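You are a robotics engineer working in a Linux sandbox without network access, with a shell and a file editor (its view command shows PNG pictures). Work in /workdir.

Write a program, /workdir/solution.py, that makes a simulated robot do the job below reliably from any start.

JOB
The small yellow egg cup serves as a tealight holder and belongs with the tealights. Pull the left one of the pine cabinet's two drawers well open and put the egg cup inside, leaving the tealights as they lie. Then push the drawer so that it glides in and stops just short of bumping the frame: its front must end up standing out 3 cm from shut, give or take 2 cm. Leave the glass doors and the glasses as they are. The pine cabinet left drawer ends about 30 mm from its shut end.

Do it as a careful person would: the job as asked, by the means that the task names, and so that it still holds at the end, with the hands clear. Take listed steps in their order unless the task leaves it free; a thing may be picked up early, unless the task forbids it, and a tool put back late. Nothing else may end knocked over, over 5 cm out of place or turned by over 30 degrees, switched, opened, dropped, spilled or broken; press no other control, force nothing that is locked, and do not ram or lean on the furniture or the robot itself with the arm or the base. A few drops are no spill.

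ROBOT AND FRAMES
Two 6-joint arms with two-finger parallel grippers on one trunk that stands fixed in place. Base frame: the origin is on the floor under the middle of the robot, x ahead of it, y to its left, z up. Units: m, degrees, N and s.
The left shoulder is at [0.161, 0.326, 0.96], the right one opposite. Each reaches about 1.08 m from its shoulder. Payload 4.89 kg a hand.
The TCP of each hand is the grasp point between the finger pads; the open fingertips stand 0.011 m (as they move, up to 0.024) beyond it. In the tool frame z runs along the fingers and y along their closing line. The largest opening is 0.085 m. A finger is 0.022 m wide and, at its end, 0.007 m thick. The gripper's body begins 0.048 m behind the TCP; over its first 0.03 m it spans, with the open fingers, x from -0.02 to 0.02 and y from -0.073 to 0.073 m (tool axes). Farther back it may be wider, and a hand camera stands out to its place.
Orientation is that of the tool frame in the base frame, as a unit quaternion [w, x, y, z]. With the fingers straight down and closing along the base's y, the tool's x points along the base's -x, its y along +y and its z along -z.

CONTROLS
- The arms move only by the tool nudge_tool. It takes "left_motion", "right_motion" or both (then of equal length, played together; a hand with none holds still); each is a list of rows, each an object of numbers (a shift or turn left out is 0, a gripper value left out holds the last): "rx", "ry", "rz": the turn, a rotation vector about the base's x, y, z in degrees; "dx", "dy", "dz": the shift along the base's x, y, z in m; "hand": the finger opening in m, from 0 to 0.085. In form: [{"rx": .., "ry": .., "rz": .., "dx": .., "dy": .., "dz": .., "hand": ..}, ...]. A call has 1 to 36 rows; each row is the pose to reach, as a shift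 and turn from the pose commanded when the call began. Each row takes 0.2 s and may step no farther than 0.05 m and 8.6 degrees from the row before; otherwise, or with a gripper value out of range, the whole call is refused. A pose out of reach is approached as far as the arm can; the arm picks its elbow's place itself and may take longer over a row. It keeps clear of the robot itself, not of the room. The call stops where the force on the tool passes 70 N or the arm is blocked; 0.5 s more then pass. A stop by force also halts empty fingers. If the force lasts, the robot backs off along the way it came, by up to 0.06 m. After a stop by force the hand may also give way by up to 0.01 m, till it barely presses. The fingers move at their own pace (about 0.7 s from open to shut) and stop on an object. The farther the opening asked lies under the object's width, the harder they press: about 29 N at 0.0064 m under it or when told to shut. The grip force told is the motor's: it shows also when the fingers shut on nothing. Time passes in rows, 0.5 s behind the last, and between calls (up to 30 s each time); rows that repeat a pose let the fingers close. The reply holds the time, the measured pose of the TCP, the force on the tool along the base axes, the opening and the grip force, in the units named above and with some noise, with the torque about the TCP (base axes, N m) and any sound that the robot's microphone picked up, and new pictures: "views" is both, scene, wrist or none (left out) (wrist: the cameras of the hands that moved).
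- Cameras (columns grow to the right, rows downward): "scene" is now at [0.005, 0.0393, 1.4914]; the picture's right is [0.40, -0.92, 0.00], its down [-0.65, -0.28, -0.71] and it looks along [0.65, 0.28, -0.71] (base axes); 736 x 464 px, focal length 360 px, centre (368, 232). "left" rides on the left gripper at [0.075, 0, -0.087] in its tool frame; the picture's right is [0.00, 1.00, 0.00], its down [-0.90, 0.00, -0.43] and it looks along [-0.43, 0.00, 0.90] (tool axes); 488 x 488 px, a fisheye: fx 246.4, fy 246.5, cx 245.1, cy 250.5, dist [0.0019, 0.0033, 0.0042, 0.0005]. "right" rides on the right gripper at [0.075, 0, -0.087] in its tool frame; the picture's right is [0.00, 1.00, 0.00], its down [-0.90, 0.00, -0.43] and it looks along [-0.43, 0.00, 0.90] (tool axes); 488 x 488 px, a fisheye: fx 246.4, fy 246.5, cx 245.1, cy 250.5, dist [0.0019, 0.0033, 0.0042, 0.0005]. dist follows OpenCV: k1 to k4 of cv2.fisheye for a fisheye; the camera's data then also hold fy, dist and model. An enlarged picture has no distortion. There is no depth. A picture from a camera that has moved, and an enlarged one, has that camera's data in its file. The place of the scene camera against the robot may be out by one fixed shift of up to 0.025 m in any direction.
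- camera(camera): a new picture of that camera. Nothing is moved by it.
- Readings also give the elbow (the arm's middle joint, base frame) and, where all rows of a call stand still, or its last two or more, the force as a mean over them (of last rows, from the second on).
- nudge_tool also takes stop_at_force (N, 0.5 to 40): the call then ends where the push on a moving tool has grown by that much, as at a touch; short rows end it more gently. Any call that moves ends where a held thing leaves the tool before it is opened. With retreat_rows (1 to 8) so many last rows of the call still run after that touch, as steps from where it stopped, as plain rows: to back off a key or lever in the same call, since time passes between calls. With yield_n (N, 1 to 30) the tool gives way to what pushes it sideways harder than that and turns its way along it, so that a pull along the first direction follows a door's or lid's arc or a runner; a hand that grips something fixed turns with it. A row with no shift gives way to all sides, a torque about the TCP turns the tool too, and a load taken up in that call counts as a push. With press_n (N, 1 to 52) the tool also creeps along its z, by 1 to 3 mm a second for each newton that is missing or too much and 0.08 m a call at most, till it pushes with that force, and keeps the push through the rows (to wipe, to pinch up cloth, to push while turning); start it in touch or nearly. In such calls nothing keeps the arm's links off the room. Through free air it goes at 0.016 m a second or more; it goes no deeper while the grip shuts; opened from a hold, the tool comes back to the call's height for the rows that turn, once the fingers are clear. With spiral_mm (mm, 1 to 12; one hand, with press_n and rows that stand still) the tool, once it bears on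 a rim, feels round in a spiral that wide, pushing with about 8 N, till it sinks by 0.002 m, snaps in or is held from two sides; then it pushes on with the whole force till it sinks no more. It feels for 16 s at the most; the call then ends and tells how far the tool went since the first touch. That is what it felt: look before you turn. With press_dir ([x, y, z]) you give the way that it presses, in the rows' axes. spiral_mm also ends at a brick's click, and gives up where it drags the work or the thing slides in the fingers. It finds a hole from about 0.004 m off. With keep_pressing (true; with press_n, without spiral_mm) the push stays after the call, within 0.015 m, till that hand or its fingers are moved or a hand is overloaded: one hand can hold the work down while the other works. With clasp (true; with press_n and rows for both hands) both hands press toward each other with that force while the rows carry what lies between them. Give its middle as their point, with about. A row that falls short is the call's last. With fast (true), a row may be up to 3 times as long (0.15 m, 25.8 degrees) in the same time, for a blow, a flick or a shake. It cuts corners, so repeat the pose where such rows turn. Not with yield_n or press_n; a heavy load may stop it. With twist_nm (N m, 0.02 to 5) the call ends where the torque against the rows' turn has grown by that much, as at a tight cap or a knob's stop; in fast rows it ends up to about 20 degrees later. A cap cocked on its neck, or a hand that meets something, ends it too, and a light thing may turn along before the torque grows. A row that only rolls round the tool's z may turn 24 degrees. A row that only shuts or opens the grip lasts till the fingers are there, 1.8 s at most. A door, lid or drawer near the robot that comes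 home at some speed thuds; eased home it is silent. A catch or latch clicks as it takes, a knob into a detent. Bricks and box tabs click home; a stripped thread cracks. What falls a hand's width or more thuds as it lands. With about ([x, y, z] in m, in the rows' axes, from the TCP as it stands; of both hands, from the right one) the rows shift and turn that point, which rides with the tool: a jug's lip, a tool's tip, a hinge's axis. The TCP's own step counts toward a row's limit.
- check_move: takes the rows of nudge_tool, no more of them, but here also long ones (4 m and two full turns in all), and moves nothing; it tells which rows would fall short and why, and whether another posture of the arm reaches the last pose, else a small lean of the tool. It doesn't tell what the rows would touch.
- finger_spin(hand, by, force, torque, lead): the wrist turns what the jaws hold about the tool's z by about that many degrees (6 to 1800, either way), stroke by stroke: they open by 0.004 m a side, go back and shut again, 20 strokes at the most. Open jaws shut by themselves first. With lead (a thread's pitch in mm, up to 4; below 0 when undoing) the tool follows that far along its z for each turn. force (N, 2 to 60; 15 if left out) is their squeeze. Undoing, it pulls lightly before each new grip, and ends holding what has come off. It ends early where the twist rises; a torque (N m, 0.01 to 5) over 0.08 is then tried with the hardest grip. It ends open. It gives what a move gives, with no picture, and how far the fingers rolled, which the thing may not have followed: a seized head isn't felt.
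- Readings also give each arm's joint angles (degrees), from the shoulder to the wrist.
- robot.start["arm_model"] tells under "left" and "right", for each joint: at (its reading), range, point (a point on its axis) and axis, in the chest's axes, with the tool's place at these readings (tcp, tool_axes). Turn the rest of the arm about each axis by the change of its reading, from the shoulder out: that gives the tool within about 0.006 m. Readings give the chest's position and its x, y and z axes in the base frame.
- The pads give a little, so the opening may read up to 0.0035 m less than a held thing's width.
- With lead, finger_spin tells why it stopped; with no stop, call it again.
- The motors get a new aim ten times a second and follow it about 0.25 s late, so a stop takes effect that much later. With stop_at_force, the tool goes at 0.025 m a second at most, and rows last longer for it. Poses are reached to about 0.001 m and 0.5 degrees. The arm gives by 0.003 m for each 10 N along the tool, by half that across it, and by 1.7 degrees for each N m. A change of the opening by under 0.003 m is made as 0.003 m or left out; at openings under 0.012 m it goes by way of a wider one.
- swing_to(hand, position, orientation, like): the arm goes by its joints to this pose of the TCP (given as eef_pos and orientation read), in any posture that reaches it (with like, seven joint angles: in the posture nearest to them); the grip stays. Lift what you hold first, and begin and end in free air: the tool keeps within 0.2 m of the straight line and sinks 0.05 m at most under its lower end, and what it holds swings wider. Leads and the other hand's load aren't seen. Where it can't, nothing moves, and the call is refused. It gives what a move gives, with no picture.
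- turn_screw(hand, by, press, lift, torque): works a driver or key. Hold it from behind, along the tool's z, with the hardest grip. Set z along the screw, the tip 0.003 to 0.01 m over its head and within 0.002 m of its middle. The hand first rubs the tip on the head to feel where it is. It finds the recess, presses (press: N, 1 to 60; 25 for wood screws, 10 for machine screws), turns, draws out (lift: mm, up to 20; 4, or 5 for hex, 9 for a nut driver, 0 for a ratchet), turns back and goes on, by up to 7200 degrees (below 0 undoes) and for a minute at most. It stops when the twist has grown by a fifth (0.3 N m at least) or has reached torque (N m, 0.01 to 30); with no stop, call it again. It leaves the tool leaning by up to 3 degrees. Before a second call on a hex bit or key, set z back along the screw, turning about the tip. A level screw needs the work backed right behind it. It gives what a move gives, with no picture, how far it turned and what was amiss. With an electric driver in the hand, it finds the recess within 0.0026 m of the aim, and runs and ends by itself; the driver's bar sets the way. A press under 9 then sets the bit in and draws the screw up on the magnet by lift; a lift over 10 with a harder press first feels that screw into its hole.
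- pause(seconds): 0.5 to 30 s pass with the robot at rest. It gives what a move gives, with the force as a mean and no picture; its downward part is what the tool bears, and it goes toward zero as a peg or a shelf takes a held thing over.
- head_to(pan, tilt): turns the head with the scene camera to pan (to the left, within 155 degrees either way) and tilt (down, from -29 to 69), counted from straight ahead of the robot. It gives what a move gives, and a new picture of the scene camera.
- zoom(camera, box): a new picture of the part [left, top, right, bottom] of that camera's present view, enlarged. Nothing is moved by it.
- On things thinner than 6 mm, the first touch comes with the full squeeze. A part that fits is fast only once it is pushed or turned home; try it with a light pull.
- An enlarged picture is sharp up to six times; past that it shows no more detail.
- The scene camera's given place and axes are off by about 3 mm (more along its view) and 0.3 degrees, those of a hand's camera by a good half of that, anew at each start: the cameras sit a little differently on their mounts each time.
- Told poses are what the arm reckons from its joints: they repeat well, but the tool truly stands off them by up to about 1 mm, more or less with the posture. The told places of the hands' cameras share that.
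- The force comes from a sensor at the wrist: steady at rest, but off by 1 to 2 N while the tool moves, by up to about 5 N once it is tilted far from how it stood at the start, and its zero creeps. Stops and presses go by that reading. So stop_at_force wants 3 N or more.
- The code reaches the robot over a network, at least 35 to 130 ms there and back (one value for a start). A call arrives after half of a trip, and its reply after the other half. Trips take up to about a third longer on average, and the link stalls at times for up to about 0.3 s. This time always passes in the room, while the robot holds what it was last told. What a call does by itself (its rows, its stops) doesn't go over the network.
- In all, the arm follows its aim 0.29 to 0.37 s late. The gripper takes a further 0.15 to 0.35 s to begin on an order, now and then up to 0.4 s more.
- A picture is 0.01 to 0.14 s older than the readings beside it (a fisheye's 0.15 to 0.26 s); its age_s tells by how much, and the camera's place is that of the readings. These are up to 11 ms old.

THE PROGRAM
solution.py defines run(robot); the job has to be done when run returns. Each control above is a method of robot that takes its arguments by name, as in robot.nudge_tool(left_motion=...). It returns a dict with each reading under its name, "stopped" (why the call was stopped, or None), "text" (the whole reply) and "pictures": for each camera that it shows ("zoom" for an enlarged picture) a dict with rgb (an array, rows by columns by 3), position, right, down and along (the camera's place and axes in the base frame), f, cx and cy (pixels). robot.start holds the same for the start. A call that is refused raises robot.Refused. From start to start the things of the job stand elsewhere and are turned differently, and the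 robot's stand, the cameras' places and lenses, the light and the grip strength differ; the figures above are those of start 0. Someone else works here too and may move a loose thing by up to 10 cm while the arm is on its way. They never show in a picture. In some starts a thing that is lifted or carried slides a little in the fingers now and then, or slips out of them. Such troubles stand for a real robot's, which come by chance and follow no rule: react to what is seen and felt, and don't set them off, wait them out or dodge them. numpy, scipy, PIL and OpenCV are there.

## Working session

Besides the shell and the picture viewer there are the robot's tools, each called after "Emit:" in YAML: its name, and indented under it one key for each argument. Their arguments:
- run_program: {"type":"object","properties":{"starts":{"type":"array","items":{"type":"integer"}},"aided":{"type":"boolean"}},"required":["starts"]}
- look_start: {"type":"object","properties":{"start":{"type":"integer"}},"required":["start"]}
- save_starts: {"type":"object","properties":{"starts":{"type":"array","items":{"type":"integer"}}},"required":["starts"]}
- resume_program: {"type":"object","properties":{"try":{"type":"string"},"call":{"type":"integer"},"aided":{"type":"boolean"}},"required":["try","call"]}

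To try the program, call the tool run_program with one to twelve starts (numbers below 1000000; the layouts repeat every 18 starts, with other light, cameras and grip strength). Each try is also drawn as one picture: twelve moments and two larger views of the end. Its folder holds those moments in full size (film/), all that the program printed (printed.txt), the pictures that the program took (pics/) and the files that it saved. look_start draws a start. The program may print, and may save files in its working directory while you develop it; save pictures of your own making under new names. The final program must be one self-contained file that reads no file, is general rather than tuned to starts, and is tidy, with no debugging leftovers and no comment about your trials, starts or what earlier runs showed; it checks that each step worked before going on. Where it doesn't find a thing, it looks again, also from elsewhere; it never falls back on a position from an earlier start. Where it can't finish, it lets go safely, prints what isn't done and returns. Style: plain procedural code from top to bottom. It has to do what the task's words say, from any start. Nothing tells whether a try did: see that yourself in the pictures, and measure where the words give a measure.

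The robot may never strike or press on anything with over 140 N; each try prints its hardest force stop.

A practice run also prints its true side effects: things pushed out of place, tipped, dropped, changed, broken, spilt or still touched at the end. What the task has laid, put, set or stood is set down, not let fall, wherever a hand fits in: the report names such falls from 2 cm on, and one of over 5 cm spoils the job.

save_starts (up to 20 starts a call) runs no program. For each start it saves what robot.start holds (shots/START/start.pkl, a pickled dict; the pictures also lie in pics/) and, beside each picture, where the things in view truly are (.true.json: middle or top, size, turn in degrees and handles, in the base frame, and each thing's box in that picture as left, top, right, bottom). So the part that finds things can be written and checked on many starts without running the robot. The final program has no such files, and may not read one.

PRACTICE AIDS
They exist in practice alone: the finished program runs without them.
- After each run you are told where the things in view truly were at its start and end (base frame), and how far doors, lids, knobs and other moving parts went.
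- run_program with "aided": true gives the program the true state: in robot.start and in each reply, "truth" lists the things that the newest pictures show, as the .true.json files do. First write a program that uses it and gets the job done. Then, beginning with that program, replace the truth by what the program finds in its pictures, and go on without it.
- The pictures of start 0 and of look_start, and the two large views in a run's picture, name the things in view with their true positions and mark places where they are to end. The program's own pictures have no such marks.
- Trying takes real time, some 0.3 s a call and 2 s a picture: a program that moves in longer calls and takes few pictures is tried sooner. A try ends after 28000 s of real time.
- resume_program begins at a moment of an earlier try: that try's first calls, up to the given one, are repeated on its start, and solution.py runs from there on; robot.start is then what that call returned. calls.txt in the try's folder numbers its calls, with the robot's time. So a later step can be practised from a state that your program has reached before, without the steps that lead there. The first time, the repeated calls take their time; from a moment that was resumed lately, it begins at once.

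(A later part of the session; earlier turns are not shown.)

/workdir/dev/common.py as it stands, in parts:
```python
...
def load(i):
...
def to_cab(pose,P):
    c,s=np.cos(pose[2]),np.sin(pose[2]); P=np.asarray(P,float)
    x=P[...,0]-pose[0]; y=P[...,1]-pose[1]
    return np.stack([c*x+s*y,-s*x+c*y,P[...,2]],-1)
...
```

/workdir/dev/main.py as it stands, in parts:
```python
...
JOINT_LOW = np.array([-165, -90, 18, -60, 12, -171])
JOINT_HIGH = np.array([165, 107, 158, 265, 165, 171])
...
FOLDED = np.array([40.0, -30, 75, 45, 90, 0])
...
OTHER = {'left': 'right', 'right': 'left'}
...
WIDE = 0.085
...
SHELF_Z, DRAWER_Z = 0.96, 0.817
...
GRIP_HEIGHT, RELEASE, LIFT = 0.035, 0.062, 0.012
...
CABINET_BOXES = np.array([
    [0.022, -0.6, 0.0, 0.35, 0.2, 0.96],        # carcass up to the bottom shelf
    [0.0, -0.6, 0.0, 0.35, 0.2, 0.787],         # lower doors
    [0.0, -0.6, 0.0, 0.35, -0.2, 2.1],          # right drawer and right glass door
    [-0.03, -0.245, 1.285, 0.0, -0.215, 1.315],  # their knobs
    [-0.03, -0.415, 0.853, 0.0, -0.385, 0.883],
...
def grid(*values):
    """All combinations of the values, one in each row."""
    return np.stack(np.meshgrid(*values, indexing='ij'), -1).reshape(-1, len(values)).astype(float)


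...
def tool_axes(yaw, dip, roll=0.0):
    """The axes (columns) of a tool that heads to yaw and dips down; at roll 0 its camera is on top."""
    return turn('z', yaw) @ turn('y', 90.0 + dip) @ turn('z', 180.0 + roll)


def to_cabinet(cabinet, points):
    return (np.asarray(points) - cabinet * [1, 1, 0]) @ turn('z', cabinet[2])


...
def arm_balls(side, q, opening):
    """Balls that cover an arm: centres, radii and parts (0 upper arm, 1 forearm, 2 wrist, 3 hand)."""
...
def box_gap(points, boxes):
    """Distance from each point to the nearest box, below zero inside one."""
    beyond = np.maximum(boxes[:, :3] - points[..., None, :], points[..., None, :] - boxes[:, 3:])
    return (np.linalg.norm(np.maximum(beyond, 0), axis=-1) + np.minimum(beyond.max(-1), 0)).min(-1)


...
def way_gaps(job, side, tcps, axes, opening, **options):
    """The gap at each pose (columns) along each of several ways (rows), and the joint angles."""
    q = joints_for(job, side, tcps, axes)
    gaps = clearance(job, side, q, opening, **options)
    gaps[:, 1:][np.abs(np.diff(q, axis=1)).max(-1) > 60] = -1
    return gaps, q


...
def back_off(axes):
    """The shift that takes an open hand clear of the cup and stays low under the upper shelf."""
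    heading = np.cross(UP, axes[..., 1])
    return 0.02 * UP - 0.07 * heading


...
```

Emit:
run_program:
  starts: [2,3,4,5,6,7,8,9]
  aided: true

```text
start 2: the program ran to its end; ended at 51 s after 23 calls; force stops 0; side effects: none; picture: runs/009_start2/film.png
truly, at the start (base frame, m): pine cabinet left drawer middle [0.811, -0.119, 0.851], slid to 0.0 (shut 0.0, open 0.215); egg cup middle [0.844, -0.218, 0.981], turned -43.0 degrees; wine glass middle [0.528, -0.362, 1.055], turned -133.0 degrees; tumbler middle [0.592, -0.335, 1.265], turned -132.0 degrees; wine glass middle [0.597, -0.291, 1.055], turned -131.0 degrees; tumbler middle [0.531, -0.4, 1.265], turned -142.0 degrees; wine glass middle [0.457, -0.431, 1.055], turned -129.0 degrees; tumbler middle [0.467, -0.463, 1.265], turned -130.0 degrees; pine cabinet right glass door middle [0.466, -0.339, 1.476], turned to 0.0 degrees (shut 0.0, open 92.0); pine cabinet left glass door middle [0.737, 0.222, 1.476], turned to 90.0 degrees (shut 0.0, open 92.0); tumbler middle [0.719, -0.212, 1.265], turned -133.0 degrees; tumbler middle [0.781, -0.15, 1.265], turned -115.0 degrees; tumbler middle [0.841, -0.087, 1.265], turned -139.0 degrees
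truly, at the end (base frame, m): pine cabinet left drawer middle [0.667, 0.025, 0.851], slid to 0.2035 (shut 0.0, open 0.215); egg cup middle [0.804, -0.281, 0.981], turned -38.0 degrees; pine cabinet left drawer inside top [0.712, -0.022, 0.817], turned -135.0 degrees; tumbler middle [0.841, -0.087, 1.265], turned -139.0 degrees; tumbler middle [0.781, -0.15, 1.265], turned -115.0 degrees; tumbler middle [0.719, -0.212, 1.265], turned -133.0 degrees; tumbler middle [0.904, -0.024, 1.265], turned -150.0 degrees; tealight middle [0.689, 0.0, 0.825], turned -121.0 degrees; tealight middle [0.731, 0.046, 0.825], turned -134.0 degrees; tealight middle [0.651, 0.051, 0.825], turned -147.0 degrees; tealight middle [0.606, 0.008, 0.825], turned -149.0 degrees; tealight middle [0.692, 0.095, 0.825], turned -145.0 degrees; tealight middle [0.778, 0.089, 0.825], turned -129.0 degrees; wine glass middle [0.597, -0.291, 1.055], turned -131.0 degrees; tealight middle [0.738, 0.137, 0.825], turned -119.0 degrees; tumbler middle [0.656, -0.275, 1.265], turned -150.0 degrees
truly, parts that move: pine cabinet left drawer slides from 0 (shut) to 215 (open) mm: 0 at the start, 0 to 203.5 on the way, 203.5 at the end; pine cabinet right glass door turns from 0 (shut) to 92 (open) degrees: 0 at the start, 0 to 0 on the way, 0 at the end; pine cabinet left glass door turns from 0 (shut) to 92 (open) degrees: 90 at the start, 90 to 90 on the way, 90 at the end; pine cabinet right drawer slides from 0 (shut) to 215 (open) mm: 0 at the start, 0 to 0 on the way, 0 at the end; pine cabinet left lower door turns from 0 (shut) to 92 (open) degrees: 0 at the start, 0 to 0 on the way, 0 at the end
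Not done: the egg cup is out of reach

start 3: the program ran to its end; ended at 152 s after 60 calls; force stops 0; side effects: none; picture: runs/009_start3/film.png
truly, at the start (base frame, m): pine cabinet left drawer middle [0.846, -0.154, 0.851], slid to 0.0 (shut 0.0, open 0.215); egg cup middle [0.867, -0.161, 0.981], turned 79.0 degrees; wine glass middle [0.555, -0.389, 1.055], turned -133.0 degrees; wine glass middle [0.485, -0.458, 1.055], turned -129.0 degrees; wine glass middle [0.625, -0.319, 1.055], turned -131.0 degrees; tumbler middle [0.566, -0.435, 1.265], turned -142.0 degrees; tumbler middle [0.503, -0.498, 1.265], turned -130.0 degrees; tumbler middle [0.691, -0.31, 1.265], turned -150.0 degrees; pine cabinet right glass door middle [0.501, -0.374, 1.476], turned to 0.0 degrees (shut 0.0, open 92.0); tumbler middle [0.755, -0.247, 1.265], turned -133.0 degrees; pine cabinet left glass door middle [0.772, 0.186, 1.476], turned to 90.0 degrees (shut 0.0, open 92.0); pine cabinet right drawer middle [0.564, -0.437, 0.851], slid to 0.0 (shut 0.0, open 0.215); tumbler middle [0.817, -0.185, 1.265], turned -115.0 degrees; coffee cup middle [0.576, -0.421, 1.523], turned -136.0 degrees
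truly, at the end (base frame, m): pine cabinet left drawer middle [0.825, -0.132, 0.851], slid to 0.0309 (shut 0.0, open 0.215); egg cup middle [0.821, -0.228, 0.838], turned 58.0 degrees; pine cabinet left drawer inside top [0.87, -0.179, 0.817], turned -135.0 degrees; pine cabinet right glass door middle [0.501, -0.374, 1.476], turned to 0.0 degrees (shut 0.0, open 92.0)
truly, parts that move: pine cabinet left drawer slides from 0 (shut) to 215 (open) mm: 0 at the start, 0 to 203.7 on the way, 30.9 at the end; pine cabinet right glass door turns from 0 (shut) to 92 (open) degrees: 0 at the start, 0 to 0 on the way, 0 at the end; pine cabinet left glass door turns from 0 (shut) to 92 (open) degrees: 90 at the start, 90 to 90 on the way, 90 at the end; pine cabinet right drawer slides from 0 (shut) to 215 (open) mm: 0 at the start, 0 to 0 on the way, 0 at the end; pine cabinet left lower door turns from 0 (shut) to 92 (open) degrees: 0 at the start, 0 to 0 on the way, 0 at the end

start 4: the program ran to its end; ended at 99 s after 41 calls; force stops 0; side effects: none; picture: runs/009_start4/film.png
truly, at the start (base frame, m): pine cabinet left drawer middle [0.882, -0.119, 0.851], slid to 0.0 (shut 0.0, open 0.215); egg cup middle [0.857, -0.097, 0.981], turned 147.0 degrees; pine cabinet left drawer inside top [0.927, -0.165, 0.817], turned -135.0 degrees; tumbler middle [0.601, -0.4, 1.265], turned -142.0 degrees; tumbler middle [0.663, -0.335, 1.265], turned -132.0 degrees; tumbler middle [0.538, -0.463, 1.265], turned -130.0 degrees; tumbler middle [0.727, -0.274, 1.265], turned -150.0 degrees; pine cabinet right glass door middle [0.536, -0.338, 1.476], turned to 0.0 degrees (shut 0.0, open 92.0); wine glass middle [0.651, -0.357, 1.055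], turned -133.0 degrees; wine glass middle [0.581, -0.425, 1.055], turned -129.0 degrees; wine glass middle [0.721, -0.286, 1.055], turned -131.0 degrees; tumbler middle [0.79, -0.212, 1.265], turned -133.0 degrees; tumbler middle [0.852, -0.15, 1.265], turned -115.0 degrees; pine cabinet left glass door middle [0.807, 0.222, 1.476], turned to 90.0 degrees (shut 0.0, open 92.0)
truly, at the end (base frame, m): pine cabinet left drawer middle [0.863, -0.1, 0.851], slid to 0.0264 (shut 0.0, open 0.215); egg cup middle [0.863, -0.195, 0.838], turned 118.0 degrees; pine cabinet left drawer inside top [0.908, -0.146, 0.817], turned -135.0 degrees
truly, parts that move: pine cabinet left drawer slides from 0 (shut) to 215 (open) mm: 0 at the start, 0 to 203.9 on the way, 26.4 at the end; pine cabinet right glass door turns from 0 (shut) to 92 (open) degrees: 0 at the start, 0 to 0 on the way, 0 at the end; pine cabinet left glass door turns from 0 (shut) to 92 (open) degrees: 90 at the start, 90 to 90 on the way, 90 at the end; pine cabinet right drawer slides from 0 (shut) to 215 (open) mm: 0 at the start, 0 to 0 on the way, 0 at the end; pine cabinet left lower door turns from 0 (shut) to 92 (open) degrees: 0 at the start, 0 to 0 on the way, 0 at the end

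start 5: the program ran to its end; ended at 100 s after 42 calls; force stops 0; side effects: none; picture: runs/009_start5/film.png
truly, at the start (base frame, m): pine cabinet left drawer middle [0.846, -0.154, 0.851], slid to 0.0 (shut 0.0, open 0.215); egg cup middle [0.815, -0.172, 0.981], turned -40.0 degrees; pine cabinet left drawer inside top [0.892, -0.2, 0.817], turned -135.0 degrees; tumbler middle [0.566, -0.435, 1.265], turned -142.0 degrees; pine cabinet right glass door middle [0.501, -0.374, 1.476], turned to 0.0 degrees (shut 0.0, open 92.0); tumbler middle [0.503, -0.498, 1.265], turned -130.0 degrees; tumbler middle [0.691, -0.31, 1.265], turned -150.0 degrees; wine glass middle [0.608, -0.442, 1.055], turned -133.0 degrees; wine glass middle [0.538, -0.511, 1.055], turned -129.0 degrees; tumbler middle [0.755, -0.247, 1.265], turned -133.0 degrees; wine glass middle [0.678, -0.372, 1.055], turned -131.0 degrees; pine cabinet left glass door middle [0.772, 0.186, 1.476], turned to 90.0 degrees (shut 0.0, open 92.0); tumbler middle [0.817, -0.185, 1.265], turned -115.0 degrees
truly, at the end (base frame, m): pine cabinet left drawer middle [0.827, -0.134, 0.851], slid to 0.0277 (shut 0.0, open 0.215); egg cup middle [0.823, -0.233, 0.838], turned -71.0 degrees; pine cabinet left drawer inside top [0.872, -0.181, 0.817], turned -135.0 degrees; pine cabinet right glass door middle [0.501, -0.374, 1.476], turned to 0.0 degrees (shut 0.0, open 92.0)
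truly, parts that move: pine cabinet left drawer slides from 0 (shut) to 215 (open) mm: 0 at the start, 0 to 204 on the way, 27.7 at the end; pine cabinet right glass door turns from 0 (shut) to 92 (open) degrees: 0 at the start, 0 to 0 on the way, 0 at the end; pine cabinet left glass door turns from 0 (shut) to 92 (open) degrees: 90 at the start, 90 to 90 on the way, 90 at the end; pine cabinet right drawer slides from 0 (shut) to 215 (open) mm: 0 at the start, 0 to 0 on the way, 0 at the end; pine cabinet left lower door turns from 0 (shut) to 92 (open) degrees: 0 at the start, 0 to 0 on the way, 0 at the end

start 6: the program ran to its end; ended at 107 s after 41 calls; force stops 0; side effects: none; picture: runs/009_start6/film.png
truly, at the start (base frame, m): pine cabinet left drawer middle [0.811, -0.048, 0.851], slid to 0.0 (shut 0.0, open 0.215); egg cup middle [0.8, -0.021, 0.981], turned 95.0 degrees; tumbler middle [0.592, -0.265, 1.265], turned -132.0 degrees; tumbler middle [0.531, -0.329, 1.265], turned -142.0 degrees; wine glass middle [0.588, -0.279, 1.055], turned -133.0 degrees; wine glass middle [0.517, -0.349, 1.055], turned -129.0 degrees; tumbler middle [0.467, -0.392, 1.265], turned -130.0 degrees; wine glass middle [0.656, -0.209, 1.055], turned -131.0 degrees; pine cabinet right glass door middle [0.466, -0.268, 1.476], turned to 0.0 degrees (shut 0.0, open 92.0); tumbler middle [0.719, -0.142, 1.265], turned -133.0 degrees; pine cabinet left glass door middle [0.737, 0.292, 1.476], turned to 90.0 degrees (shut 0.0, open 92.0); tumbler middle [0.781, -0.08, 1.265], turned -115.0 degrees; tumbler middle [0.841, -0.017, 1.265], turned -139.0 degrees; tumbler middle [0.904, 0.046, 1.265], turned -150.0 degrees; pine cabinet right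 drawer middle [0.529, -0.331, 0.851], slid to 0.0 (shut 0.0, open 0.215)
truly, at the end (base frame, m): pine cabinet left drawer middle [0.788, -0.026, 0.851], slid to 0.0321 (shut 0.0, open 0.215); egg cup middle [0.767, -0.117, 0.838], turned 50.0 degrees; pine cabinet left drawer inside top [0.834, -0.072, 0.817], turned -135.0 degrees; pine cabinet right glass door middle [0.466, -0.268, 1.476], turned to 0.0 degrees (shut 0.0, open 92.0); tumbler middle [0.467, -0.392, 1.265], turned -130.0 degrees
truly, parts that move: pine cabinet left drawer slides from 0 (shut) to 215 (open) mm: 0 at the start, 0 to 203.8 on the way, 32.1 at the end; pine cabinet right glass door turns from 0 (shut) to 92 (open) degrees: 0 at the start, 0 to 0 on the way, 0 at the end; pine cabinet left glass door turns from 0 (shut) to 92 (open) degrees: 90 at the start, 90 to 90 on the way, 90 at the end; pine cabinet right drawer slides from 0 (shut) to 215 (open) mm: 0 at the start, 0 to 0 on the way, 0 at the end; pine cabinet left lower door turns from 0 (shut) to 92 (open) degrees: 0 at the start, 0 to 0 on the way, 0 at the end

start 7: the program ran to its end; ended at 111 s after 48 calls; force stops 0; side effects: none; picture: runs/009_start7/film.png
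truly, at the start (base frame, m): pine cabinet left drawer middle [0.882, -0.119, 0.851], slid to 0.0 (shut 0.0, open 0.215); egg cup middle [0.883, -0.082, 0.981], turned 76.0 degrees; tumbler middle [0.601, -0.4, 1.265], turned -142.0 degrees; tumbler middle [0.538, -0.463, 1.265], turned -130.0 degrees; pine cabinet right glass door middle [0.536, -0.338, 1.476], turned to 0.0 degrees (shut 0.0, open 92.0); tumbler middle [0.727, -0.274, 1.265], turned -150.0 degrees; wine glass middle [0.651, -0.415, 1.055], turned -133.0 degrees; wine glass middle [0.581, -0.483, 1.055], turned -129.0 degrees; wine glass middle [0.721, -0.344, 1.055], turned -131.0 degrees; tumbler middle [0.79, -0.212, 1.265], turned -133.0 degrees; tumbler middle [0.852, -0.15, 1.265], turned -115.0 degrees
truly, at the end (base frame, m): pine cabinet left drawer middle [0.861, -0.098, 0.851], slid to 0.0293 (shut 0.0, open 0.215); egg cup middle [0.856, -0.193, 0.838], turned 42.0 degrees; pine cabinet left drawer inside top [0.906, -0.144, 0.817], turned -135.0 degrees
truly, parts that move: pine cabinet left drawer slides from 0 (shut) to 215 (open) mm: 0 at the start, 0 to 204.3 on the way, 29.3 at the end; pine cabinet right glass door turns from 0 (shut) to 92 (open) degrees: 0 at the start, 0 to 0 on the way, 0 at the end; pine cabinet right drawer slides from 0 (shut) to 215 (open) mm: 0 at the start, 0 to 0 on the way, 0 at the end; pine cabinet left lower door turns from 0 (shut) to 92 (open) degrees: 0 at the start, 0 to 0 on the way, 0 at the end

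start 8: the program ran to its end; ended at 175 s after 68 calls; force stops 0; side effects: none; picture: runs/009_start8/film.png
truly, at the start (base frame, m): pine cabinet left drawer middle [0.658, 0.489, 0.851], slid to 0.0 (shut 0.0, open 0.215); egg cup middle [0.632, 0.46, 0.981], turned -21.0 degrees; pine cabinet left drawer inside top [0.722, 0.488, 0.817], turned -90.0 degrees; tumbler middle [0.656, 0.533, 1.265], turned -94.0 degrees; tumbler middle [0.659, 0.446, 1.265], turned -70.0 degrees; tumbler middle [0.656, 0.622, 1.265], turned -105.0 degrees; tumbler middle [0.659, 0.358, 1.265], turned -88.0 degrees; tumbler middle [0.658, 0.092, 1.265], turned -97.0 degrees; tumbler middle [0.658, 0.27, 1.265], turned -105.0 degrees; tumbler middle [0.656, 0.181, 1.265], turned -87.0 degrees; pine cabinet right glass door middle [0.569, 0.09, 1.476], turned to 0.0 degrees (shut 0.0, open 92.0); pine cabinet left glass door middle [0.364, 0.677, 1.476], turned to 90.0 degrees (shut 0.0, open 92.0); tealight middle [0.628, 0.497, 0.825], turned -102.0 degrees; tealight middle [0.626, 0.557, 0.825], turned -100.0 degrees; tealight middle [0.626, 0.434, 0.825], turned -104.0 degrees; tealight middle [0.628, 0.618, 0.825], turned -74.0 degrees
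truly, at the end (base frame, m): pine cabinet left drawer middle [0.628, 0.489, 0.851], slid to 0.0297 (shut 0.0, open 0.215); egg cup middle [0.693, 0.418, 0.838], turned -39.0 degrees; pine cabinet left drawer inside top [0.693, 0.488, 0.817], turned -90.0 degrees
truly, parts that move: pine cabinet left drawer slides from 0 (shut) to 215 (open) mm: 0 at the start, 0 to 203.5 on the way, 29.7 at the end; pine cabinet right glass door turns from 0 (shut) to 92 (open) degrees: 0 at the start, 0 to 0 on the way, 0 at the end; pine cabinet left glass door turns from 0 (shut) to 92 (open) degrees: 90 at the start, 90 to 90 on the way, 90 at the end; pine cabinet right drawer slides from 0 (shut) to 215 (open) mm: 0 at the start, 0 to 0 on the way, 0 at the end; pine cabinet left lower door turns from 0 (shut) to 92 (open) degrees: 0 at the start, 0 to 0 on the way, 0 at the end

start 9: the program ran to its end; ended at 44 s after 17 calls; force stops 0; side effects: none; picture: runs/009_start9/film.png
truly, at the start (base frame, m): pine cabinet left drawer middle [0.811, -0.119, 0.851], slid to 0.0 (shut 0.0, open 0.215); egg cup middle [0.892, -0.188, 0.981], turned -17.0 degrees; tumbler middle [0.531, -0.4, 1.265], turned -142.0 degrees; tumbler middle [0.592, -0.335, 1.265], turned -132.0 degrees; tumbler middle [0.467, -0.463, 1.265], turned -130.0 degrees; pine cabinet right glass door middle [0.466, -0.338, 1.476], turned to 0.0 degrees (shut 0.0, open 92.0); pine cabinet left glass door middle [0.736, 0.222, 1.476], turned to 90.0 degrees (shut 0.0, open 92.0); wine glass middle [0.591, -0.425, 1.055], turned -133.0 degrees; tumbler middle [0.719, -0.212, 1.265], turned -133.0 degrees; wine glass middle [0.521, -0.494, 1.055], turned -129.0 degrees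; wine glass middle [0.661, -0.355, 1.055], turned -131.0 degrees; tumbler middle [0.782, -0.15, 1.265], turned -115.0 degrees; tumbler middle [0.841, -0.087, 1.265], turned -139.0 degrees; tumbler middle [0.904, -0.024, 1.265], turned -150.0 degrees
truly, at the end (base frame, m): pine cabinet left drawer middle [0.667, 0.026, 0.851], slid to 0.2041 (shut 0.0, open 0.215); egg cup middle [0.892, -0.188, 0.981], turned -17.0 degrees; pine cabinet left drawer inside top [0.712, -0.021, 0.817], turned -135.0 degrees; tumbler middle [0.841, -0.087, 1.265], turned -139.0 degrees; tumbler middle [0.782, -0.15, 1.265], turned -115.0 degrees; tumbler middle [0.904, -0.024, 1.265], turned -150.0 degrees; tumbler middle [0.719, -0.212, 1.265], turned -133.0 degrees; tealight middle [0.689, 0.001, 0.825], turned -121.0 degrees; tealight middle [0.731, 0.047, 0.825], turned -134.0 degrees; tealight middle [0.651, 0.052, 0.825], turned -147.0 degrees; tealight middle [0.605, 0.009, 0.825], turned -148.0 degrees; tealight middle [0.692, 0.096, 0.825], turned -145.0 degrees; tealight middle [0.778, 0.089, 0.825], turned -129.0 degrees; tealight middle [0.737, 0.138, 0.825], turned -119.0 degrees; tumbler middle [0.656, -0.274, 1.265], turned -150.0 degrees; wine glass middle [0.661, -0.355, 1.055], turned -131.0 degrees
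truly, parts that move: pine cabinet left drawer slides from 0 (shut) to 215 (open) mm: 0 at the start, 0 to 204.1 on the way, 204.1 at the end; pine cabinet right glass door turns from 0 (shut) to 92 (open) degrees: 0 at the start, 0 to 0 on the way, 0 at the end; pine cabinet left glass door turns from 0 (shut) to 92 (open) degrees: 90 at the start, 90 to 90 on the way, 90 at the end; pine cabinet right drawer slides from 0 (shut) to 215 (open) mm: 0 at the start, 0 to 0 on the way, 0 at the end; pine cabinet left lower door turns from 0 (shut) to 92 (open) degrees: 0 at the start, 0 to 0 on the way, 0 at the end
Not done: the egg cup is out of reach
```

```bash
cd /workdir; for s in 2 9; do grep -v tealight runs/009_start$s/log.txt | cut -c1-150 | tail -n +20; echo; done; for s in 3 4 5 6 7 8; do echo == $s; grep -E '^(cup|carry|push|pull|rest|look|cabinet)|stopped' runs/009_start$s/log.txt | cut -c1-120; grep -c tealight runs/009_start$s/log.txt; done
```

```text
  #15 camera {'camera': 'left'}
rest 0.01896
look 0 35 0.3 0.02707 [18.42 27.45 93.01 172.5 68.83 164.3]
  #16 t42.6 l n9 [0.7245, -0.0342, 1.0786] F[-2.9, 4.0, 2.2] w0.0853   cup[0.844, -0.218, 0.981]/0
  #17 camera {'camera': 'left'}
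cup [0.1898 -0.047 0.96] 0.18411428
carry 0 55 [-0.0436 -0.07 0.817] -30 gaps -0.05088 0.03 0.03 -0.05354
carry -5 30 [0.06 -0.02 0.96] 0 gaps 0.03444 0.02438 0.03 0.02438
  #18 t47.0 l n8 [0.7979, -0.1648, 1.0145] F[-2.9, 5.3, 2.6] w0.0853   cup[0.808, -0.274, 0.981]/0
  #19 camera {'camera': 'left'}
cup [0.202 -0.11 0.96] 0.17558718
  #20 t49.2 l n7 [0.7523, -0.112, 1.035] F[-2.4, 3.8, 2.3] w0.0853   cup[0.804, -0.281, 0.981]/0
  #21 camera {'camera': 'left'}
look 0 35 0.3 0.02707 [18.42 27.45 93.01 172.5 68.83 164.3]
  #22 t51.1 l n5 [0.7244, -0.0338, 1.0779] F[-2.4, 4.1, 2.7] w0.0853   cup[0.804, -0.281, 0.981]/0
  #23 camera {'camera': 'left'}
cup [0.204 -0.119 0.96] 0.15366156
carry -40 65 [-0.0536 -0.07 0.817] -45 gaps -1 0.03 0.03 -1
carry -25 30 [0.06 -0.02 0.96] 0 gaps 0.006144 0.02438 0.03 0.01286

  #15 camera {'camera': 'left'}
rest 0.01526
look 0 35 0.3 0.02817 [18.08 27.28 93.25 172.5 68.44 163.9]
  #16 t43.4 l n9 [0.724, -0.032, 1.079] F[-1.0, 1.3, 2.1] w0.0853   cup[0.892, -0.188, 0.981]/0
  #17 camera {'camera': 'left'}
cup [0.2018 0.0084 0.96] 0.13923594
carry -40 60 [-0.0544 -0.08 0.817] -45 gaps -1 0.03 0.03 -1
carry 0 35 [0.06 -0.04 0.96] 0 gaps 0.005861 0.03 0.03 0.005861

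== 3
cabinet [0.7796 -0.0814 -44.57] 5.226
pull left [0.9397 0 -0.342] [0.342 0 0.9397] 0.205 0.02877
cabinet [0.7787 -0.0829 -44.85]
look 0 60 0.3 0.03074 [16.89 17.76 104.1 148.8 76.45 155.3]
rest 0.03077
look 0 45 0.3 0.02524 [21.67 34.77 70.07 147.4 73.84 163.2]
cup [0.1156 0.0052 0.96] 0.24618044
carry 0 55 [-0.0439 -0.07 0.817] -30 gaps 0.005475 0.02868 0.02868 -0.0008607
carry 30 40 [0.06 -0.04 0.96] 30 gaps 0.03473 0.03 0.03 0.03414
cup [0.1184 0.0058 0.96] 0.25224376
cup [0.118 0.006 0.96] 0.22103085
  #28 t75.8 l n10 [0.7936, -0.1536, 0.9956] F[-0.2, -2.9, -1.4] w0.0452 stopped in row 9 (left hand): the force on the t
look 30 35 0.22 0.02979 [34.76 47.05 69.26 169.6 106.2 -168.3]
cup [0.0624 -0.0404 0.96] 0.19135061
carry -10 55 [-0.0439 -0.07 0.817] -30 gaps 0.03187 0.02868 0.02868 0.03046
cup [0.0582 -0.042 0.96] 0.18488719
cup [0.0562 -0.042 0.96] 0.25255987
  #45 t116.7 l n18 [0.6978, -0.102, 0.8521] F[0.2, -0.4, -2.4] w0.0452 stopped in row 17 (left hand): the force on the t
look 0 65 0.3 0.0393 [18.48 19.84 97.02 139.5 79.18 155.8]
cup [-0.0455 -0.0748 0.817] 0.099815436
push left [0.9397 0.0885 -0.3304] [-0.0263 -0.0821 0.9079] 0.02041
8
== 4
cabinet [0.8166 -0.0486 -44.73] 4.692
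pull left [0.9397 0.0885 -0.3304] [0.342 -0.2432 0.9077] 0.205 0.02877
cabinet [0.8169 -0.0489 -44.81]
look 0 60 0.3 0.03074 [12.55 19.67 101.1 146.8 74.52 151.3]
rest 0.02784
look 0 35 0.3 0.033 [16.06 35.23 80.15 166.8 66.8 162.5]
cup [0.0654 -0.0066 0.96] 0.18636705
carry 0 55 [-0.044 -0.07 0.817] -30 gaps 0.03647 0.02868 0.02868 0.03128
cup [0.0638 -0.008 0.96] 0.1873479
cup [0.0616 -0.008 0.96] 0.22903055
  #26 t63.4 l n18 [0.737, -0.0679, 0.8521] F[-0.7, -2.3, 0.2] w0.0444 stopped in row 17 (left hand): the force on the to
look 0 65 0.3 0.0393 [14.31 21.78 94.04 137.7 77.61 151.9]
cup [-0.042 -0.073 0.817] 0.12771523
push left [0.9397 0.0885 -0.3304] [-0.0263 -0.0821 0.9079] 0.02041
8
== 5
cabinet [0.7776 -0.088 -44.81] 6.134
pull left [0.9397 0.171 -0.2962] [0.342 -0.4698 0.8138] 0.205 0.02877
cabinet [0.7785 -0.0871 -44.92]
look 0 60 0.3 0.03074 [17.24 17.94 103.8 148.8 76.57 155.6]
rest 0.02986
look 0 45 0.3 0.02523 [21.98 35.09 69.57 147.3 74 163.3]
cup [0.0852 -0.0362 0.96] 0.22988543
carry 0 55 [-0.0446 -0.07 0.817] -30 gaps 0.03178 0.03 0.03 0.02763
cup [0.0852 -0.034 0.96] 0.2300798
cup [0.0822 -0.0362 0.96] 0.26803088
  #27 t63.8 l n19 [0.6973, -0.1056, 0.8523] F[-1.8, 0.0, 1.0] w0.0451 stopped in row 17 (left hand): the force on the to
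look 0 65 0.3 0.0393 [18.81 20.03 96.77 139.5 79.28 156]
cup [-0.04 -0.0716 0.817] 0.10577992
push left [0.9397 0.0885 -0.3304] [-0.0263 -0.0821 0.9079] 0.02041
8
== 6
cabinet [0.7385 0.0236 -44.65] 5.001
pull left [0.9397 0.0885 -0.3304] [0.342 -0.2432 0.9077] 0.205 0.02877
cabinet [0.7391 0.0236 -44.73]
look 0 60 0.3 0.03074 [6.043 6.699 117.4 148.3 71.79 145.3]
rest 0.0238
look 0 35 0.3 0.04486 [11.19 22.57 100.1 172.7 63.09 159.2]
cup [0.0702 0.0092 0.96] 0.22560108
carry 0 55 [-0.0543 -0.08 0.817] -45 gaps 0.03077 0.02919 0.02919 0.03077
cup [0.0722 0.0084 0.96] 0.20539601
cup [0.0732 0.0088 0.96] 0.18347979
  #26 t66.2 l n18 [0.6446, 0.0057, 0.853] F[0.1, 1.4, 2.4] w0.0453 stopped in row 17 (left hand): the force on the tool 
look 0 65 0.3 0.0393 [8.538 8.728 110.9 140.3 75.55 146.5]
cup [-0.0491 -0.0852 0.817] 0.12863722
push left [0.9397 0 -0.342] [-0.0263 -0.08 0.9082] 0.02041
8
== 7
cabinet [0.8124 -0.0501 -44.92] 5.762
pull left [0.9397 0.171 -0.2962] [0.342 -0.4698 0.8138] 0.205 0.02877
cabinet [0.813 -0.0501 -45]
look 0 60 0.3 0.03074 [12.66 19.33 101.6 146.9 74.48 151.3]
rest 0.02618
look 0 35 0.3 0.03314 [16.2 34.89 80.72 167 66.75 162.5]
cup [0.0724 0.0264 0.96] 0.16916186
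carry 10 55 [-0.0441 -0.07 0.817] -30 gaps 0.02784 0.03 0.03 0.02784
cup [0.0886 -0.039 0.96] 0.23313275
look 0 35 0.3 0.03314 [16.2 34.89 80.72 167 66.75 162.5]
cup [0.0866 -0.0426 0.96] 0.22073615
carry 0 55 [-0.0441 -0.07 0.817] -30 gaps 0.0305 0.03 0.03 0.02642
cup [0.088 -0.0402 0.96] 0.22101033
cup [0.0866 -0.0404 0.96] 0.26195967
  #33 t74.1 l n19 [0.7324, -0.0682, 0.8521] F[1.1, -1.2, 1.2] w0.0432 stopped in row 18 (left hand): the force on the to
look 0 65 0.3 0.0393 [14.43 21.43 94.54 137.8 77.59 151.8]
cup [-0.0411 -0.07 0.817] 0.1151005
push left [0.9397 0.0885 -0.3304] [-0.0263 -0.0821 0.9079] 0.02041
8
== 8
cabinet [0.5584 0.4871 0.39] 4.514
pull right [0.866 0.3536 -0.3536] [0.5 -0.6124 0.6124] 0.041 0.02224
cabinet [0.5599 0.4871 0.273]
pull right [0.766 0.3214 -0.5567] [0.6428 -0.383 0.6634] 0.07276 0.02224
pull right [0.766 0.4545 -0.4545] [0.6428 -0.5417 0.5417] 0.099 0.02224
pull right [0.5 0.75 -0.433] [-0.866 0.433 -0.25] 0.205 0.02224
look -10 65 0.3 0.03319 [-55.53 -42.01 142.8 111.9 67.43 117]
rest 0.02508
look 0 35 0.3 0.06395 [-41.47 -19.81 143.2 170.5 57.35 153.3]
cup [0.069 -0.029 0.96] 0.17812277
carry -15 55 [-0.0441 -0.07 0.817] -30 gaps 0.03436 0.03 0.03 0.03128
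cup [0.07 -0.0288 0.96] 0.19412112
cup [0.07 -0.0268 0.96] 0.23338675
  #53 t139.2 l n19 [0.5163, 0.4174, 0.8639] F[0.8, 0.1, -1.6] w0.0449 stopped in row 12 (left hand): the force on the to
look -10 65 0.3 0.03319 [-55.53 -42.01 142.8 111.9 67.43 117]
cup [-0.0441 -0.0708 0.817] 0.08325053
push left [0.5 0 -0.866] [-0.0215 0.08 0.9208] 0.0147
8
```

```bash
cd /workdir; cat dev/t_plan.py; cat > dev/reach.py <<'E'
import sys; sys.path.insert(0,'dev')
import common as C, numpy as np
import main as M
M.log=lambda *a:None
s,th,pose=C.load(0)
print([ (round(j['range'][0]),round(j['range'][1])) for j in s['arm_model']['left']['joints']] if 'joints' in s['arm_model']['left'] else s['arm_model']['left'])
for i in range(18):
    s,th,pose=C.load(i)
    print(i,pose[:2].round(3),np.degrees(pose[2]).round(1),C.to_cab(pose,th['egg cup']['centre']).round(3) if 'egg cup' in th else None)
E
python3 dev/reach.py
```

```text
import common, sys, time, numpy as np
import main as m
m.log=lambda *a: print('   ',*[np.round(v,3) if isinstance(v,(float,np.ndarray)) else v for v in a])
tl=np.array([[.067,y,.833] for y in (.128,.066,.006,-.056,-.118)]+[[.13,y,.833] for y in (.125,.061,-.003)])
for i in map(int,sys.argv[1:]):
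    s,th,pose=common.load(i); s=dict(s); t=time.time()
    job={'now':s,'cabinet':np.array([pose[0],pose[1],np.degrees(pose[2])]),'out':0.}
    print(i)
    while job['out']<.2: side,ax,job['out']=m.plan_pull(job,m.WELL_OPEN)
    s['right_joint angles']=np.insert(m.FOLDED,2,0)
    cup=m.to_cabinet(job['cabinet'],th['egg cup']['centre']); cup[2]=.96
    p=m.plan_carry(job,'left',cup,m.drawer_spots(job,tl-[job['out'],0,0]))
    if p is None or p['gap']<.012:
        p=m.plan_carry(job,'left',cup,m.shelf_spots())
        p=m.plan_carry(job,'left',p['foot'],m.drawer_spots(job,tl-[job['out'],0,0]))
    m.plan_push(job); print('    t',round(time.time()-t,1))
{'at': [-46.8, -26.07, 0.0, 92.9, 66.78, 90.0, -46.77], 'range': [[-170.0, 170.0], [-95.0, 112.0], [0.0, 0.0], [2.0, 164.0], [-66.0, 273.0], [-170.0, 170.0], [-175.0, 175.0]], 'point': [[0.06, 0.42, 0.0], [0.1606, 0.3255, 0.0], [0.1606, 0.3255, 0.0], [-0.0627, 0.2791, 0.3818], [0.184, 0.5418, 0.536], [0.2765, 0.4548, 0.536], [0.3449, 0.5277, 0.4359]], 'axis': [[0.0, 0.0, -1.0], [-0.729, 0.6846, 0.0], [0.0, 0.0, 0.0], [-0.729, 0.6846, 0.0], [0.729, -0.6846, 0.0], [0.6846, 0.729, -0.0009], [0.0006, 0.0007, 1.0]], 'slides': [False, False, False, False, False, False, False], 'tcp': [0.3449, 0.5276, 0.2939], 'tool_axes': [[-1.0, -0.0005, 0.0006], [-0.0005, 1.0, -0.0007], [-0.0006, -0.0007, -1.0]]}
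0 [0.51 0.44] -0.0 [ 0.12  -0.032  0.981]
1 [ 0.743 -0.05 ] -45.0 [ 0.122 -0.007  0.981]
2 [ 0.743 -0.05 ] -45.0 [ 0.191 -0.047  0.981]
3 [ 0.778 -0.085] -45.0 [0.117 0.009 0.981]
4 [ 0.814 -0.05 ] -45.0 [ 0.064 -0.003  0.981]
5 [ 0.778 -0.085] -45.0 [ 0.088 -0.035  0.981]
6 [0.743 0.021] -45.0 [0.071 0.011 0.981]
7 [ 0.814 -0.05 ] -45.0 [0.072 0.026 0.981]
8 [0.56 0.49] -0.0 [ 0.072 -0.03   0.981]
9 [ 0.743 -0.05 ] -45.0 [0.204 0.008 0.981]
10 [ 0.743 -0.05 ] -45.0 [ 0.216 -0.002  0.981]
11 [ 0.778 -0.015] -45.0 [0.053 0.044 0.981]
12 [ 0.778 -0.014] -45.0 [ 0.106 -0.026  0.981]
13 [ 0.778 -0.015] -45.0 [ 0.108 -0.037  0.981]
14 [0.51 0.49] -0.0 [0.137 0.041 0.981]
15 [ 0.743 -0.05 ] -45.0 [ 0.076 -0.024  0.981]
16 [ 0.708 -0.085] -45.0 [ 0.095 -0.031  0.981]
17 [ 0.743 -0.05 ] -45.0 [ 0.131 -0.005  0.981]
```

```bash
cd /workdir; cat > dev/reach.py <<'E'
import sys; sys.path.insert(0,'dev')
import common as C, numpy as np
import main as M
from main import *
M.log=lambda *a:None
def why(job,side,q,opening):
    if np.isnan(q).any(): return 'nan'
    if not ((q>=JOINT_LOW)&(q<=JOINT_HIGH)).all(): return 'lim'+str(np.flatnonzero(~((q>=JOINT_LOW)&(q<=JOINT_HIGH)))[0]+1)
    p,r,part=arm_balls(side,q,opening); c=to_cabinet(job['cabinet'],p)
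    g=np.array([box_gap(c,CABINET_BOXES[k:k+1])-r+0.02*(r<0.013) for k in range(len(CABINET_BOXES))])
    k,b=np.unravel_index(g.argmin(),g.shape)
    return f'b{k}p{int(part[b])}'
if __name__=='__main__':
  for i in map(int,sys.argv[2:]):
    side=sys.argv[1]
    s,th,pose=C.load(i); s=dict(s)
    job={'now':s,'cabinet':np.array([pose[0],pose[1],np.degrees(pose[2])]),'out':0.204}
    s[OTHER[side]+'_joint angles']=np.insert(FOLDED,2,0)
    yaw,dip=grid(np.arange(-50,61,5),np.arange(10,66,5)).T
    axes=tool_axes(yaw,dip)
    print('start',i)
    for x in [0.3,0.25,0.2,0.15,0.1,0.05]:
        line=f'{x:5}'
        for y in [0.14,0.1,0.05,0,-0.05,-0.1,-0.14]:
            hold=np.array([x,y,SHELF_Z+GRIP_HEIGHT])
            gaps,q=way_gaps(job,side,np.linspace(hold+back_off(axes),hold,3,axis=1),axes[:,None],WIDE,working=True)
            b=gaps.min(1).argmax()
            line+=f' |{gaps[b].min()*1000:4.0f} {yaw[b]:3.0f}/{dip[b]:2.0f} {why(job,side,q[b,gaps[b].argmin()],WIDE):5}'
        print(line)
E
python3 dev/reach.py left 1 4 6 16 0 8; python3 dev/reach.py right 1 4 6
```

```text
start 1
  0.3 |-1000 -50/10 nan   |-1000 -50/10 nan   |-1000 -50/10 nan   |-1000 -50/10 nan   |-1000 -50/10 nan   |-1000 -50/10 nan   |-1000 -50/10 nan  
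 0.25 |-1000 -50/10 nan   |-1000 -50/10 nan   |-1000 -50/10 nan   |-1000 -50/10 nan   |  25  -5/30 b0p2  |  17 -15/30 b5p3  | -18 -20/20 b5p3 
  0.2 |  -5  40/25 b6p3  |  27  40/30 b0p2  |  32  35/30 b7p3  |  21  30/30 b5p3  |  35  -5/30 b0p3  |  21 -20/30 b5p3  |  -5 -35/25 b9p2 
 0.15 |  16  60/30 b6p3  |  35  45/30 b0p3  |  35  40/30 b0p3  |  37  30/35 b7p3  |  37  -5/35 b7p3  |  21 -20/30 b5p3  |  -2 -40/35 b9p2 
  0.1 |  18  60/20 b6p3  |  38  45/35 b0p3  |  38  40/35 b0p3  |  38  35/35 b0p3  |  40   0/40 b0p3  |  23 -25/45 b5p3  |   1 -45/45 b5p3 
 0.05 |  18  60/25 b9p3  |  41  55/45 b0p3  |  41  35/55 b0p3  |  41  35/55 b0p3  |  41  -5/60 b0p3  |  27 -30/55 b5p3  |  13 -45/50 b5p3 
start 4
  0.3 |-1000 -50/10 nan   |-1000 -50/10 nan   |-1000 -50/10 nan   |-1000 -50/10 nan   |-1000 -50/10 nan   |-1000 -50/10 nan   |-1000 -50/10 nan  
 0.25 |-1000 -50/10 nan   |-1000 -50/10 nan   |-1000 -50/10 nan   |-1000 -50/10 nan   |-1000 -50/10 nan   |-1000 -50/10 nan   |-1000 -50/10 nan  
  0.2 |-1000 -50/10 nan   |-1000 -50/10 nan   |-1000 -50/10 nan   |-1000 -50/10 nan   |-1000 -50/10 nan   |  14 -10/25 b5p3  | -22 -15/15 b5p3 
 0.15 | -69   5/25 b9p1  | -38  10/40 b9p2  |  35  40/30 b0p3  |  35   5/35 b9p2  |  37   0/35 b7p3  |  23 -25/40 b9p2  |  -2 -40/35 b5p3 
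  0.1 |  11  55/25 b6p3  |  38  45/35 b0p3  |  38  45/35 b0p3  |  38   5/40 b9p2  |  40  -5/40 b0p3  |  24 -25/40 b5p3  |   2 -45/40 b9p2 
 0.05 |  18  60/25 b9p3  |  41  55/45 b0p3  |  41  35/55 b0p3  |  41   5/60 b0p3  |  41   5/60 b0p3  |  29 -35/60 b7p3  |  14 -45/45 b9p2 
start 6
  0.3 |-1000 -50/10 nan   |-1000 -50/10 nan   |-1000 -50/10 nan   |-1000 -50/10 nan   |-1000 -50/10 nan   |  10  -5/30 b5p3  | -23 -15/25 b5p3 
 0.25 | -69   5/25 b9p1  | -38  10/40 b9p2  |  -2  40/30 b5p3  |  18   0/30 b9p2  |  26  -5/30 b0p2  |  21 -20/30 b5p3  |  -4 -40/30 b9p2 
  0.2 |  10  55/30 b6p3  |  24  40/30 b0p2  |  16  40/30 b5p3  |  35   5/30 b0p3  |  35  -5/30 b0p3  |  21 -20/25 b5p3  |  -1 -40/30 b5p3 
 0.15 |  16  60/30 b6p3  |  35  45/30 b0p3  |  35  40/30 b0p3  |  37   5/35 b7p3  |  37 -10/35 b7p3  |  24 -25/35 b5p3  |   0 -45/40 b7p3 
  0.1 |  18  60/20 b6p3  |  38  45/35 b0p3  |  38  45/35 b0p3  |  40  10/40 b0p3  |  40   0/40 b0p3  |  27 -30/45 b5p3  |   6 -50/45 b5p3 
 0.05 |  18  60/25 b9p3  |  41  55/45 b0p3  |  41  40/50 b0p3  |  41   5/60 b0p3  |  41   0/60 b0p3  |  32 -35/55 b5p3  |  17 -50/50 b5p3 
start 16
  0.3 |-1000 -50/10 nan   |-1000 -50/10 nan   |-1000 -50/10 nan   |-1000 -50/10 nan   |-1000 -50/10 nan   |-1000 -50/10 nan   |-1000 -50/10 nan  
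 0.25 |-1000 -50/10 nan   |-1000 -50/10 nan   |-1000 -50/10 nan   | -14  -5/30 b9p2  |  25  -5/30 b0p2  |  17 -15/30 b5p3  | -18 -20/20 b5p3 
  0.2 |  -5  40/25 b6p3  |  27  40/30 b7p3  |  35  30/30 b7p3  |  21  30/30 b5p3  |  31  -5/30 b9p2  |  19 -20/35 b9p2  |  -6 -35/30 b9p2 
 0.15 |  17  60/25 b6p3  |  35  45/30 b0p3  |  37  30/35 b7p3  |  37  30/35 b7p3  |  36  -5/35 b9p2  |  20 -20/35 b5p3  |  -3 -40/40 b9p2 
  0.1 |  18  60/20 b6p3  |  38  45/35 b0p3  |  38  30/35 b0p3  |  38  30/35 b0p3  |  40   0/40 b0p3  |  22 -25/50 b5p3  |  -1 -45/50 b5p3 
 0.05 |  18  60/25 b9p3  |  41  50/45 b0p3  |  41  35/55 b0p3  |  41  25/55 b0p3  |  41  -5/60 b0p3  |  25 -30/60 b5p3  |  10 -40/45 b5p3 
start 0
  0.3 |  -5  45/30 b8p3  |   5  35/30 b8p3  |  11  30/30 b7p3  |  10  25/30 b7p3  |  13  -5/30 b0p2  |  13 -10/30 b0p2  |  -6 -35/30 b5p3 
 0.25 |  11  60/30 b7p3  |  13  35/30 b0p2  |  14  35/30 b0p2  |  10   0/35 b7p3  |  25  -5/30 b0p2  |  19 -20/30 b9p2  |  -5 -35/25 b9p2 
  0.2 |  11  60/30 b7p3  |  27  40/30 b7p3  |  35  30/30 b7p3  |  21  30/30 b5p3  |  35  -5/30 b0p3  |  21 -20/30 b5p3  |  -2 -40/35 b5p3 
 0.15 |  17  60/25 b6p3  |  35  45/30 b0p3  |  37  30/35 b7p3  |  37  30/35 b7p3  |  37  -5/35 b7p3  |  24 -25/40 b5p3  |   0 -45/40 b7p3 
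  0.1 |  18  60/20 b6p3  |  38  45/35 b0p3  |  38  35/35 b0p3  |  38  35/35 b0p3  |  40   0/40 b0p3  |  27 -30/45 b5p3  |   6 -50/45 b5p3 
 0.05 |  18  60/25 b9p3  |  41  50/45 b0p3  |  41  35/55 b0p3  |  41  10/60 b0p3  |  41 -10/60 b0p3  |  35 -30/30 b0p3  |  18 -50/45 b5p3 
start 8
  0.3 |  -5  45/30 b8p3  |   5  35/30 b8p3  |   5  35/30 b8p3  |  11   0/30 b6p2  |  14 -10/30 b7p3  |  13 -10/30 b5p3  |  -5 -35/25 b5p3 
 0.25 |  11  60/30 b7p3  |  11  40/30 b7p3  |  13  35/30 b0p2  |  15   0/30 b9p2  |  25  -5/30 b0p2  |  21 -20/30 b5p3  |  -5 -35/25 b5p3 
  0.2 |  10  60/30 b7p3  |  26  40/30 b0p2  |  32  35/30 b7p3  |  26   5/35 b7p3  |  35  -5/30 b0p3  |  21 -20/25 b5p3  |  -1 -40/30 b5p3 
 0.15 |  16  60/30 b6p3  |  35  45/30 b0p3  |  35  35/30 b0p3  |  37   5/35 b7p3  |  37 -10/35 b7p3  |  25 -25/30 b5p3  |   3 -45/35 b5p3 
  0.1 |  18  60/20 b6p3  |  38  45/35 b0p3  |  38  35/35 b0p3  |  40   5/40 b0p3  |  40  -5/40 b0p3  |  29 -30/35 b5p3  |   7 -50/40 b5p3 
 0.05 |  18  60/25 b9p3  |  41  50/45 b0p3  |  41  35/55 b0p3  |  41   5/60 b0p3  |  41   0/60 b0p3  |  36 -35/40 b9p2  |  18 -50/40 b5p3 
start 1
  0.3 | -93  25/15 b2p1  | -83  10/15 b2p1  | -85   0/10 b2p1  | -83 -15/20 b2p1  | -92 -30/15 b2p1  |-101 -30/15 b2p1  |-115 -40/15 b2p1 
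 0.25 | -66  15/20 b2p1  | -56   0/20 b2p1  | -52 -15/15 b2p1  | -63 -25/15 b2p1  | -71 -25/15 b2p1  | -82 -25/15 b2p1  | -90 -35/15 b2p1 
  0.2 | -30  10/20 b6p3  | -21  -5/15 b2p1  | -32 -15/15 b2p1  | -37 -25/15 b2p1  | -48 -25/15 b2p1  | -59 -25/15 b2p1  | -71 -25/15 b2p1 
 0.15 | -23  20/20 b6p3  |  -2   0/20 b2p1  |   1 -10/15 b2p1  |  -8 -15/15 b2p1  | -20 -20/15 b2p1  | -33 -30/15 b2p1  | -42 -35/15 b2p1 
  0.1 | -15  30/25 b6p3  |  10  15/25 b2p1  |  22 -10/25 b2p1  |  18 -15/20 b2p1  |  12 -15/15 b2p1  |  -3 -25/20 b2p1  | -13 -30/15 b5p3 
 0.05 |  -4  40/25 b9p3  |  20  25/30 b6p3  |  38  -5/35 b0p3  |  35 -10/30 b0p3  |  31 -15/30 b5p2  |  16 -15/15 b2p2  |   2 -20/20 b2p3 
start 4
  0.3 |-1000 -50/10 nan   |-1000 -50/10 nan   |-101  15/20 b2p1  | -91   0/20 b5p1  | -89 -15/15 b2p1  |-106 -20/20 b2p1  |-110 -30/15 b2p1 
 0.25 |-1000 -50/10 nan   | -79  25/25 b2p1  | -66  10/15 b2p1  | -68 -10/20 b2p1  | -70 -15/20 b2p1  | -76 -30/15 b2p1  | -90 -30/15 b2p1 
  0.2 | -65  35/20 b2p1  | -55  20/20 b2p1  | -39   0/20 b2p1  | -34 -15/15 b2p1  | -44 -25/15 b2p1  | -56 -25/15 b2p1  | -64 -25/15 b2p1 
 0.15 | -32  30/20 b2p1  | -13  15/20 b0p2  |  -0  -5/20 b2p1  |  -4 -15/15 b2p1  | -15 -20/15 b2p1  | -27 -25/15 b2p1  | -41 -30/15 b2p1 
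  0.1 | -15  35/25 b2p1  |  12  15/25 b6p3  |  26  -5/25 b6p3  |  21 -15/25 b2p1  |  16 -20/15 b2p1  |   2 -25/15 b5p2  | -12 -35/20 b2p1 
 0.05 |  -2  45/25 b2p1  |  20  25/30 b6p3  |  39  -5/40 b2p1  |  38 -15/35 b0p3  |  33 -15/30 b5p2  |  19 -15/20 b2p2  |   5 -25/20 b0p3 
start 6
  0.3 |-133  35/20 b2p1  |-121  20/20 b2p1  |-106   0/20 b2p1  |-102 -15/15 b2p1  |-113 -25/15 b2p1  |-121 -25/15 b2p1  |-128 -35/15 b2p1 
 0.25 |-100  30/15 b2p1  | -83  15/15 b2p1  | -72  -5/15 b2p1  | -83 -15/15 b2p1  | -87 -25/15 b2p1  | -98 -25/15 b2p1  |-106 -20/15 b2p1 
  0.2 | -61  25/15 b2p1  | -55  10/15 b2p1  | -49 -10/15 b2p1  | -59 -15/15 b2p1  | -61 -20/15 b2p1  | -70 -20/15 b2p1  | -80 -20/15 b2p1 
 0.15 | -34  20/20 b2p1  | -22   5/20 b2p1  | -18 -10/15 b2p1  | -25 -15/15 b2p1  | -33 -15/15 b2p1  | -43 -25/15 b2p1  | -51 -25/15 b2p1 
  0.1 | -19  25/20 b6p3  |   5   5/20 b6p3  |  14 -10/15 b2p1  |   9 -15/15 b2p1  |  -1 -10/15 b2p1  |  -9 -20/15 b2p1  | -22 -25/15 b2p1 
 0.05 |  -8  35/20 b9p3  |  16  20/25 b6p3  |  32  -5/30 b2p1  |  28 -10/25 b0p3  |  27 -10/25 b2p1  |  11 -10/15 b2p2  |  -2 -15/15 b2p3 
```

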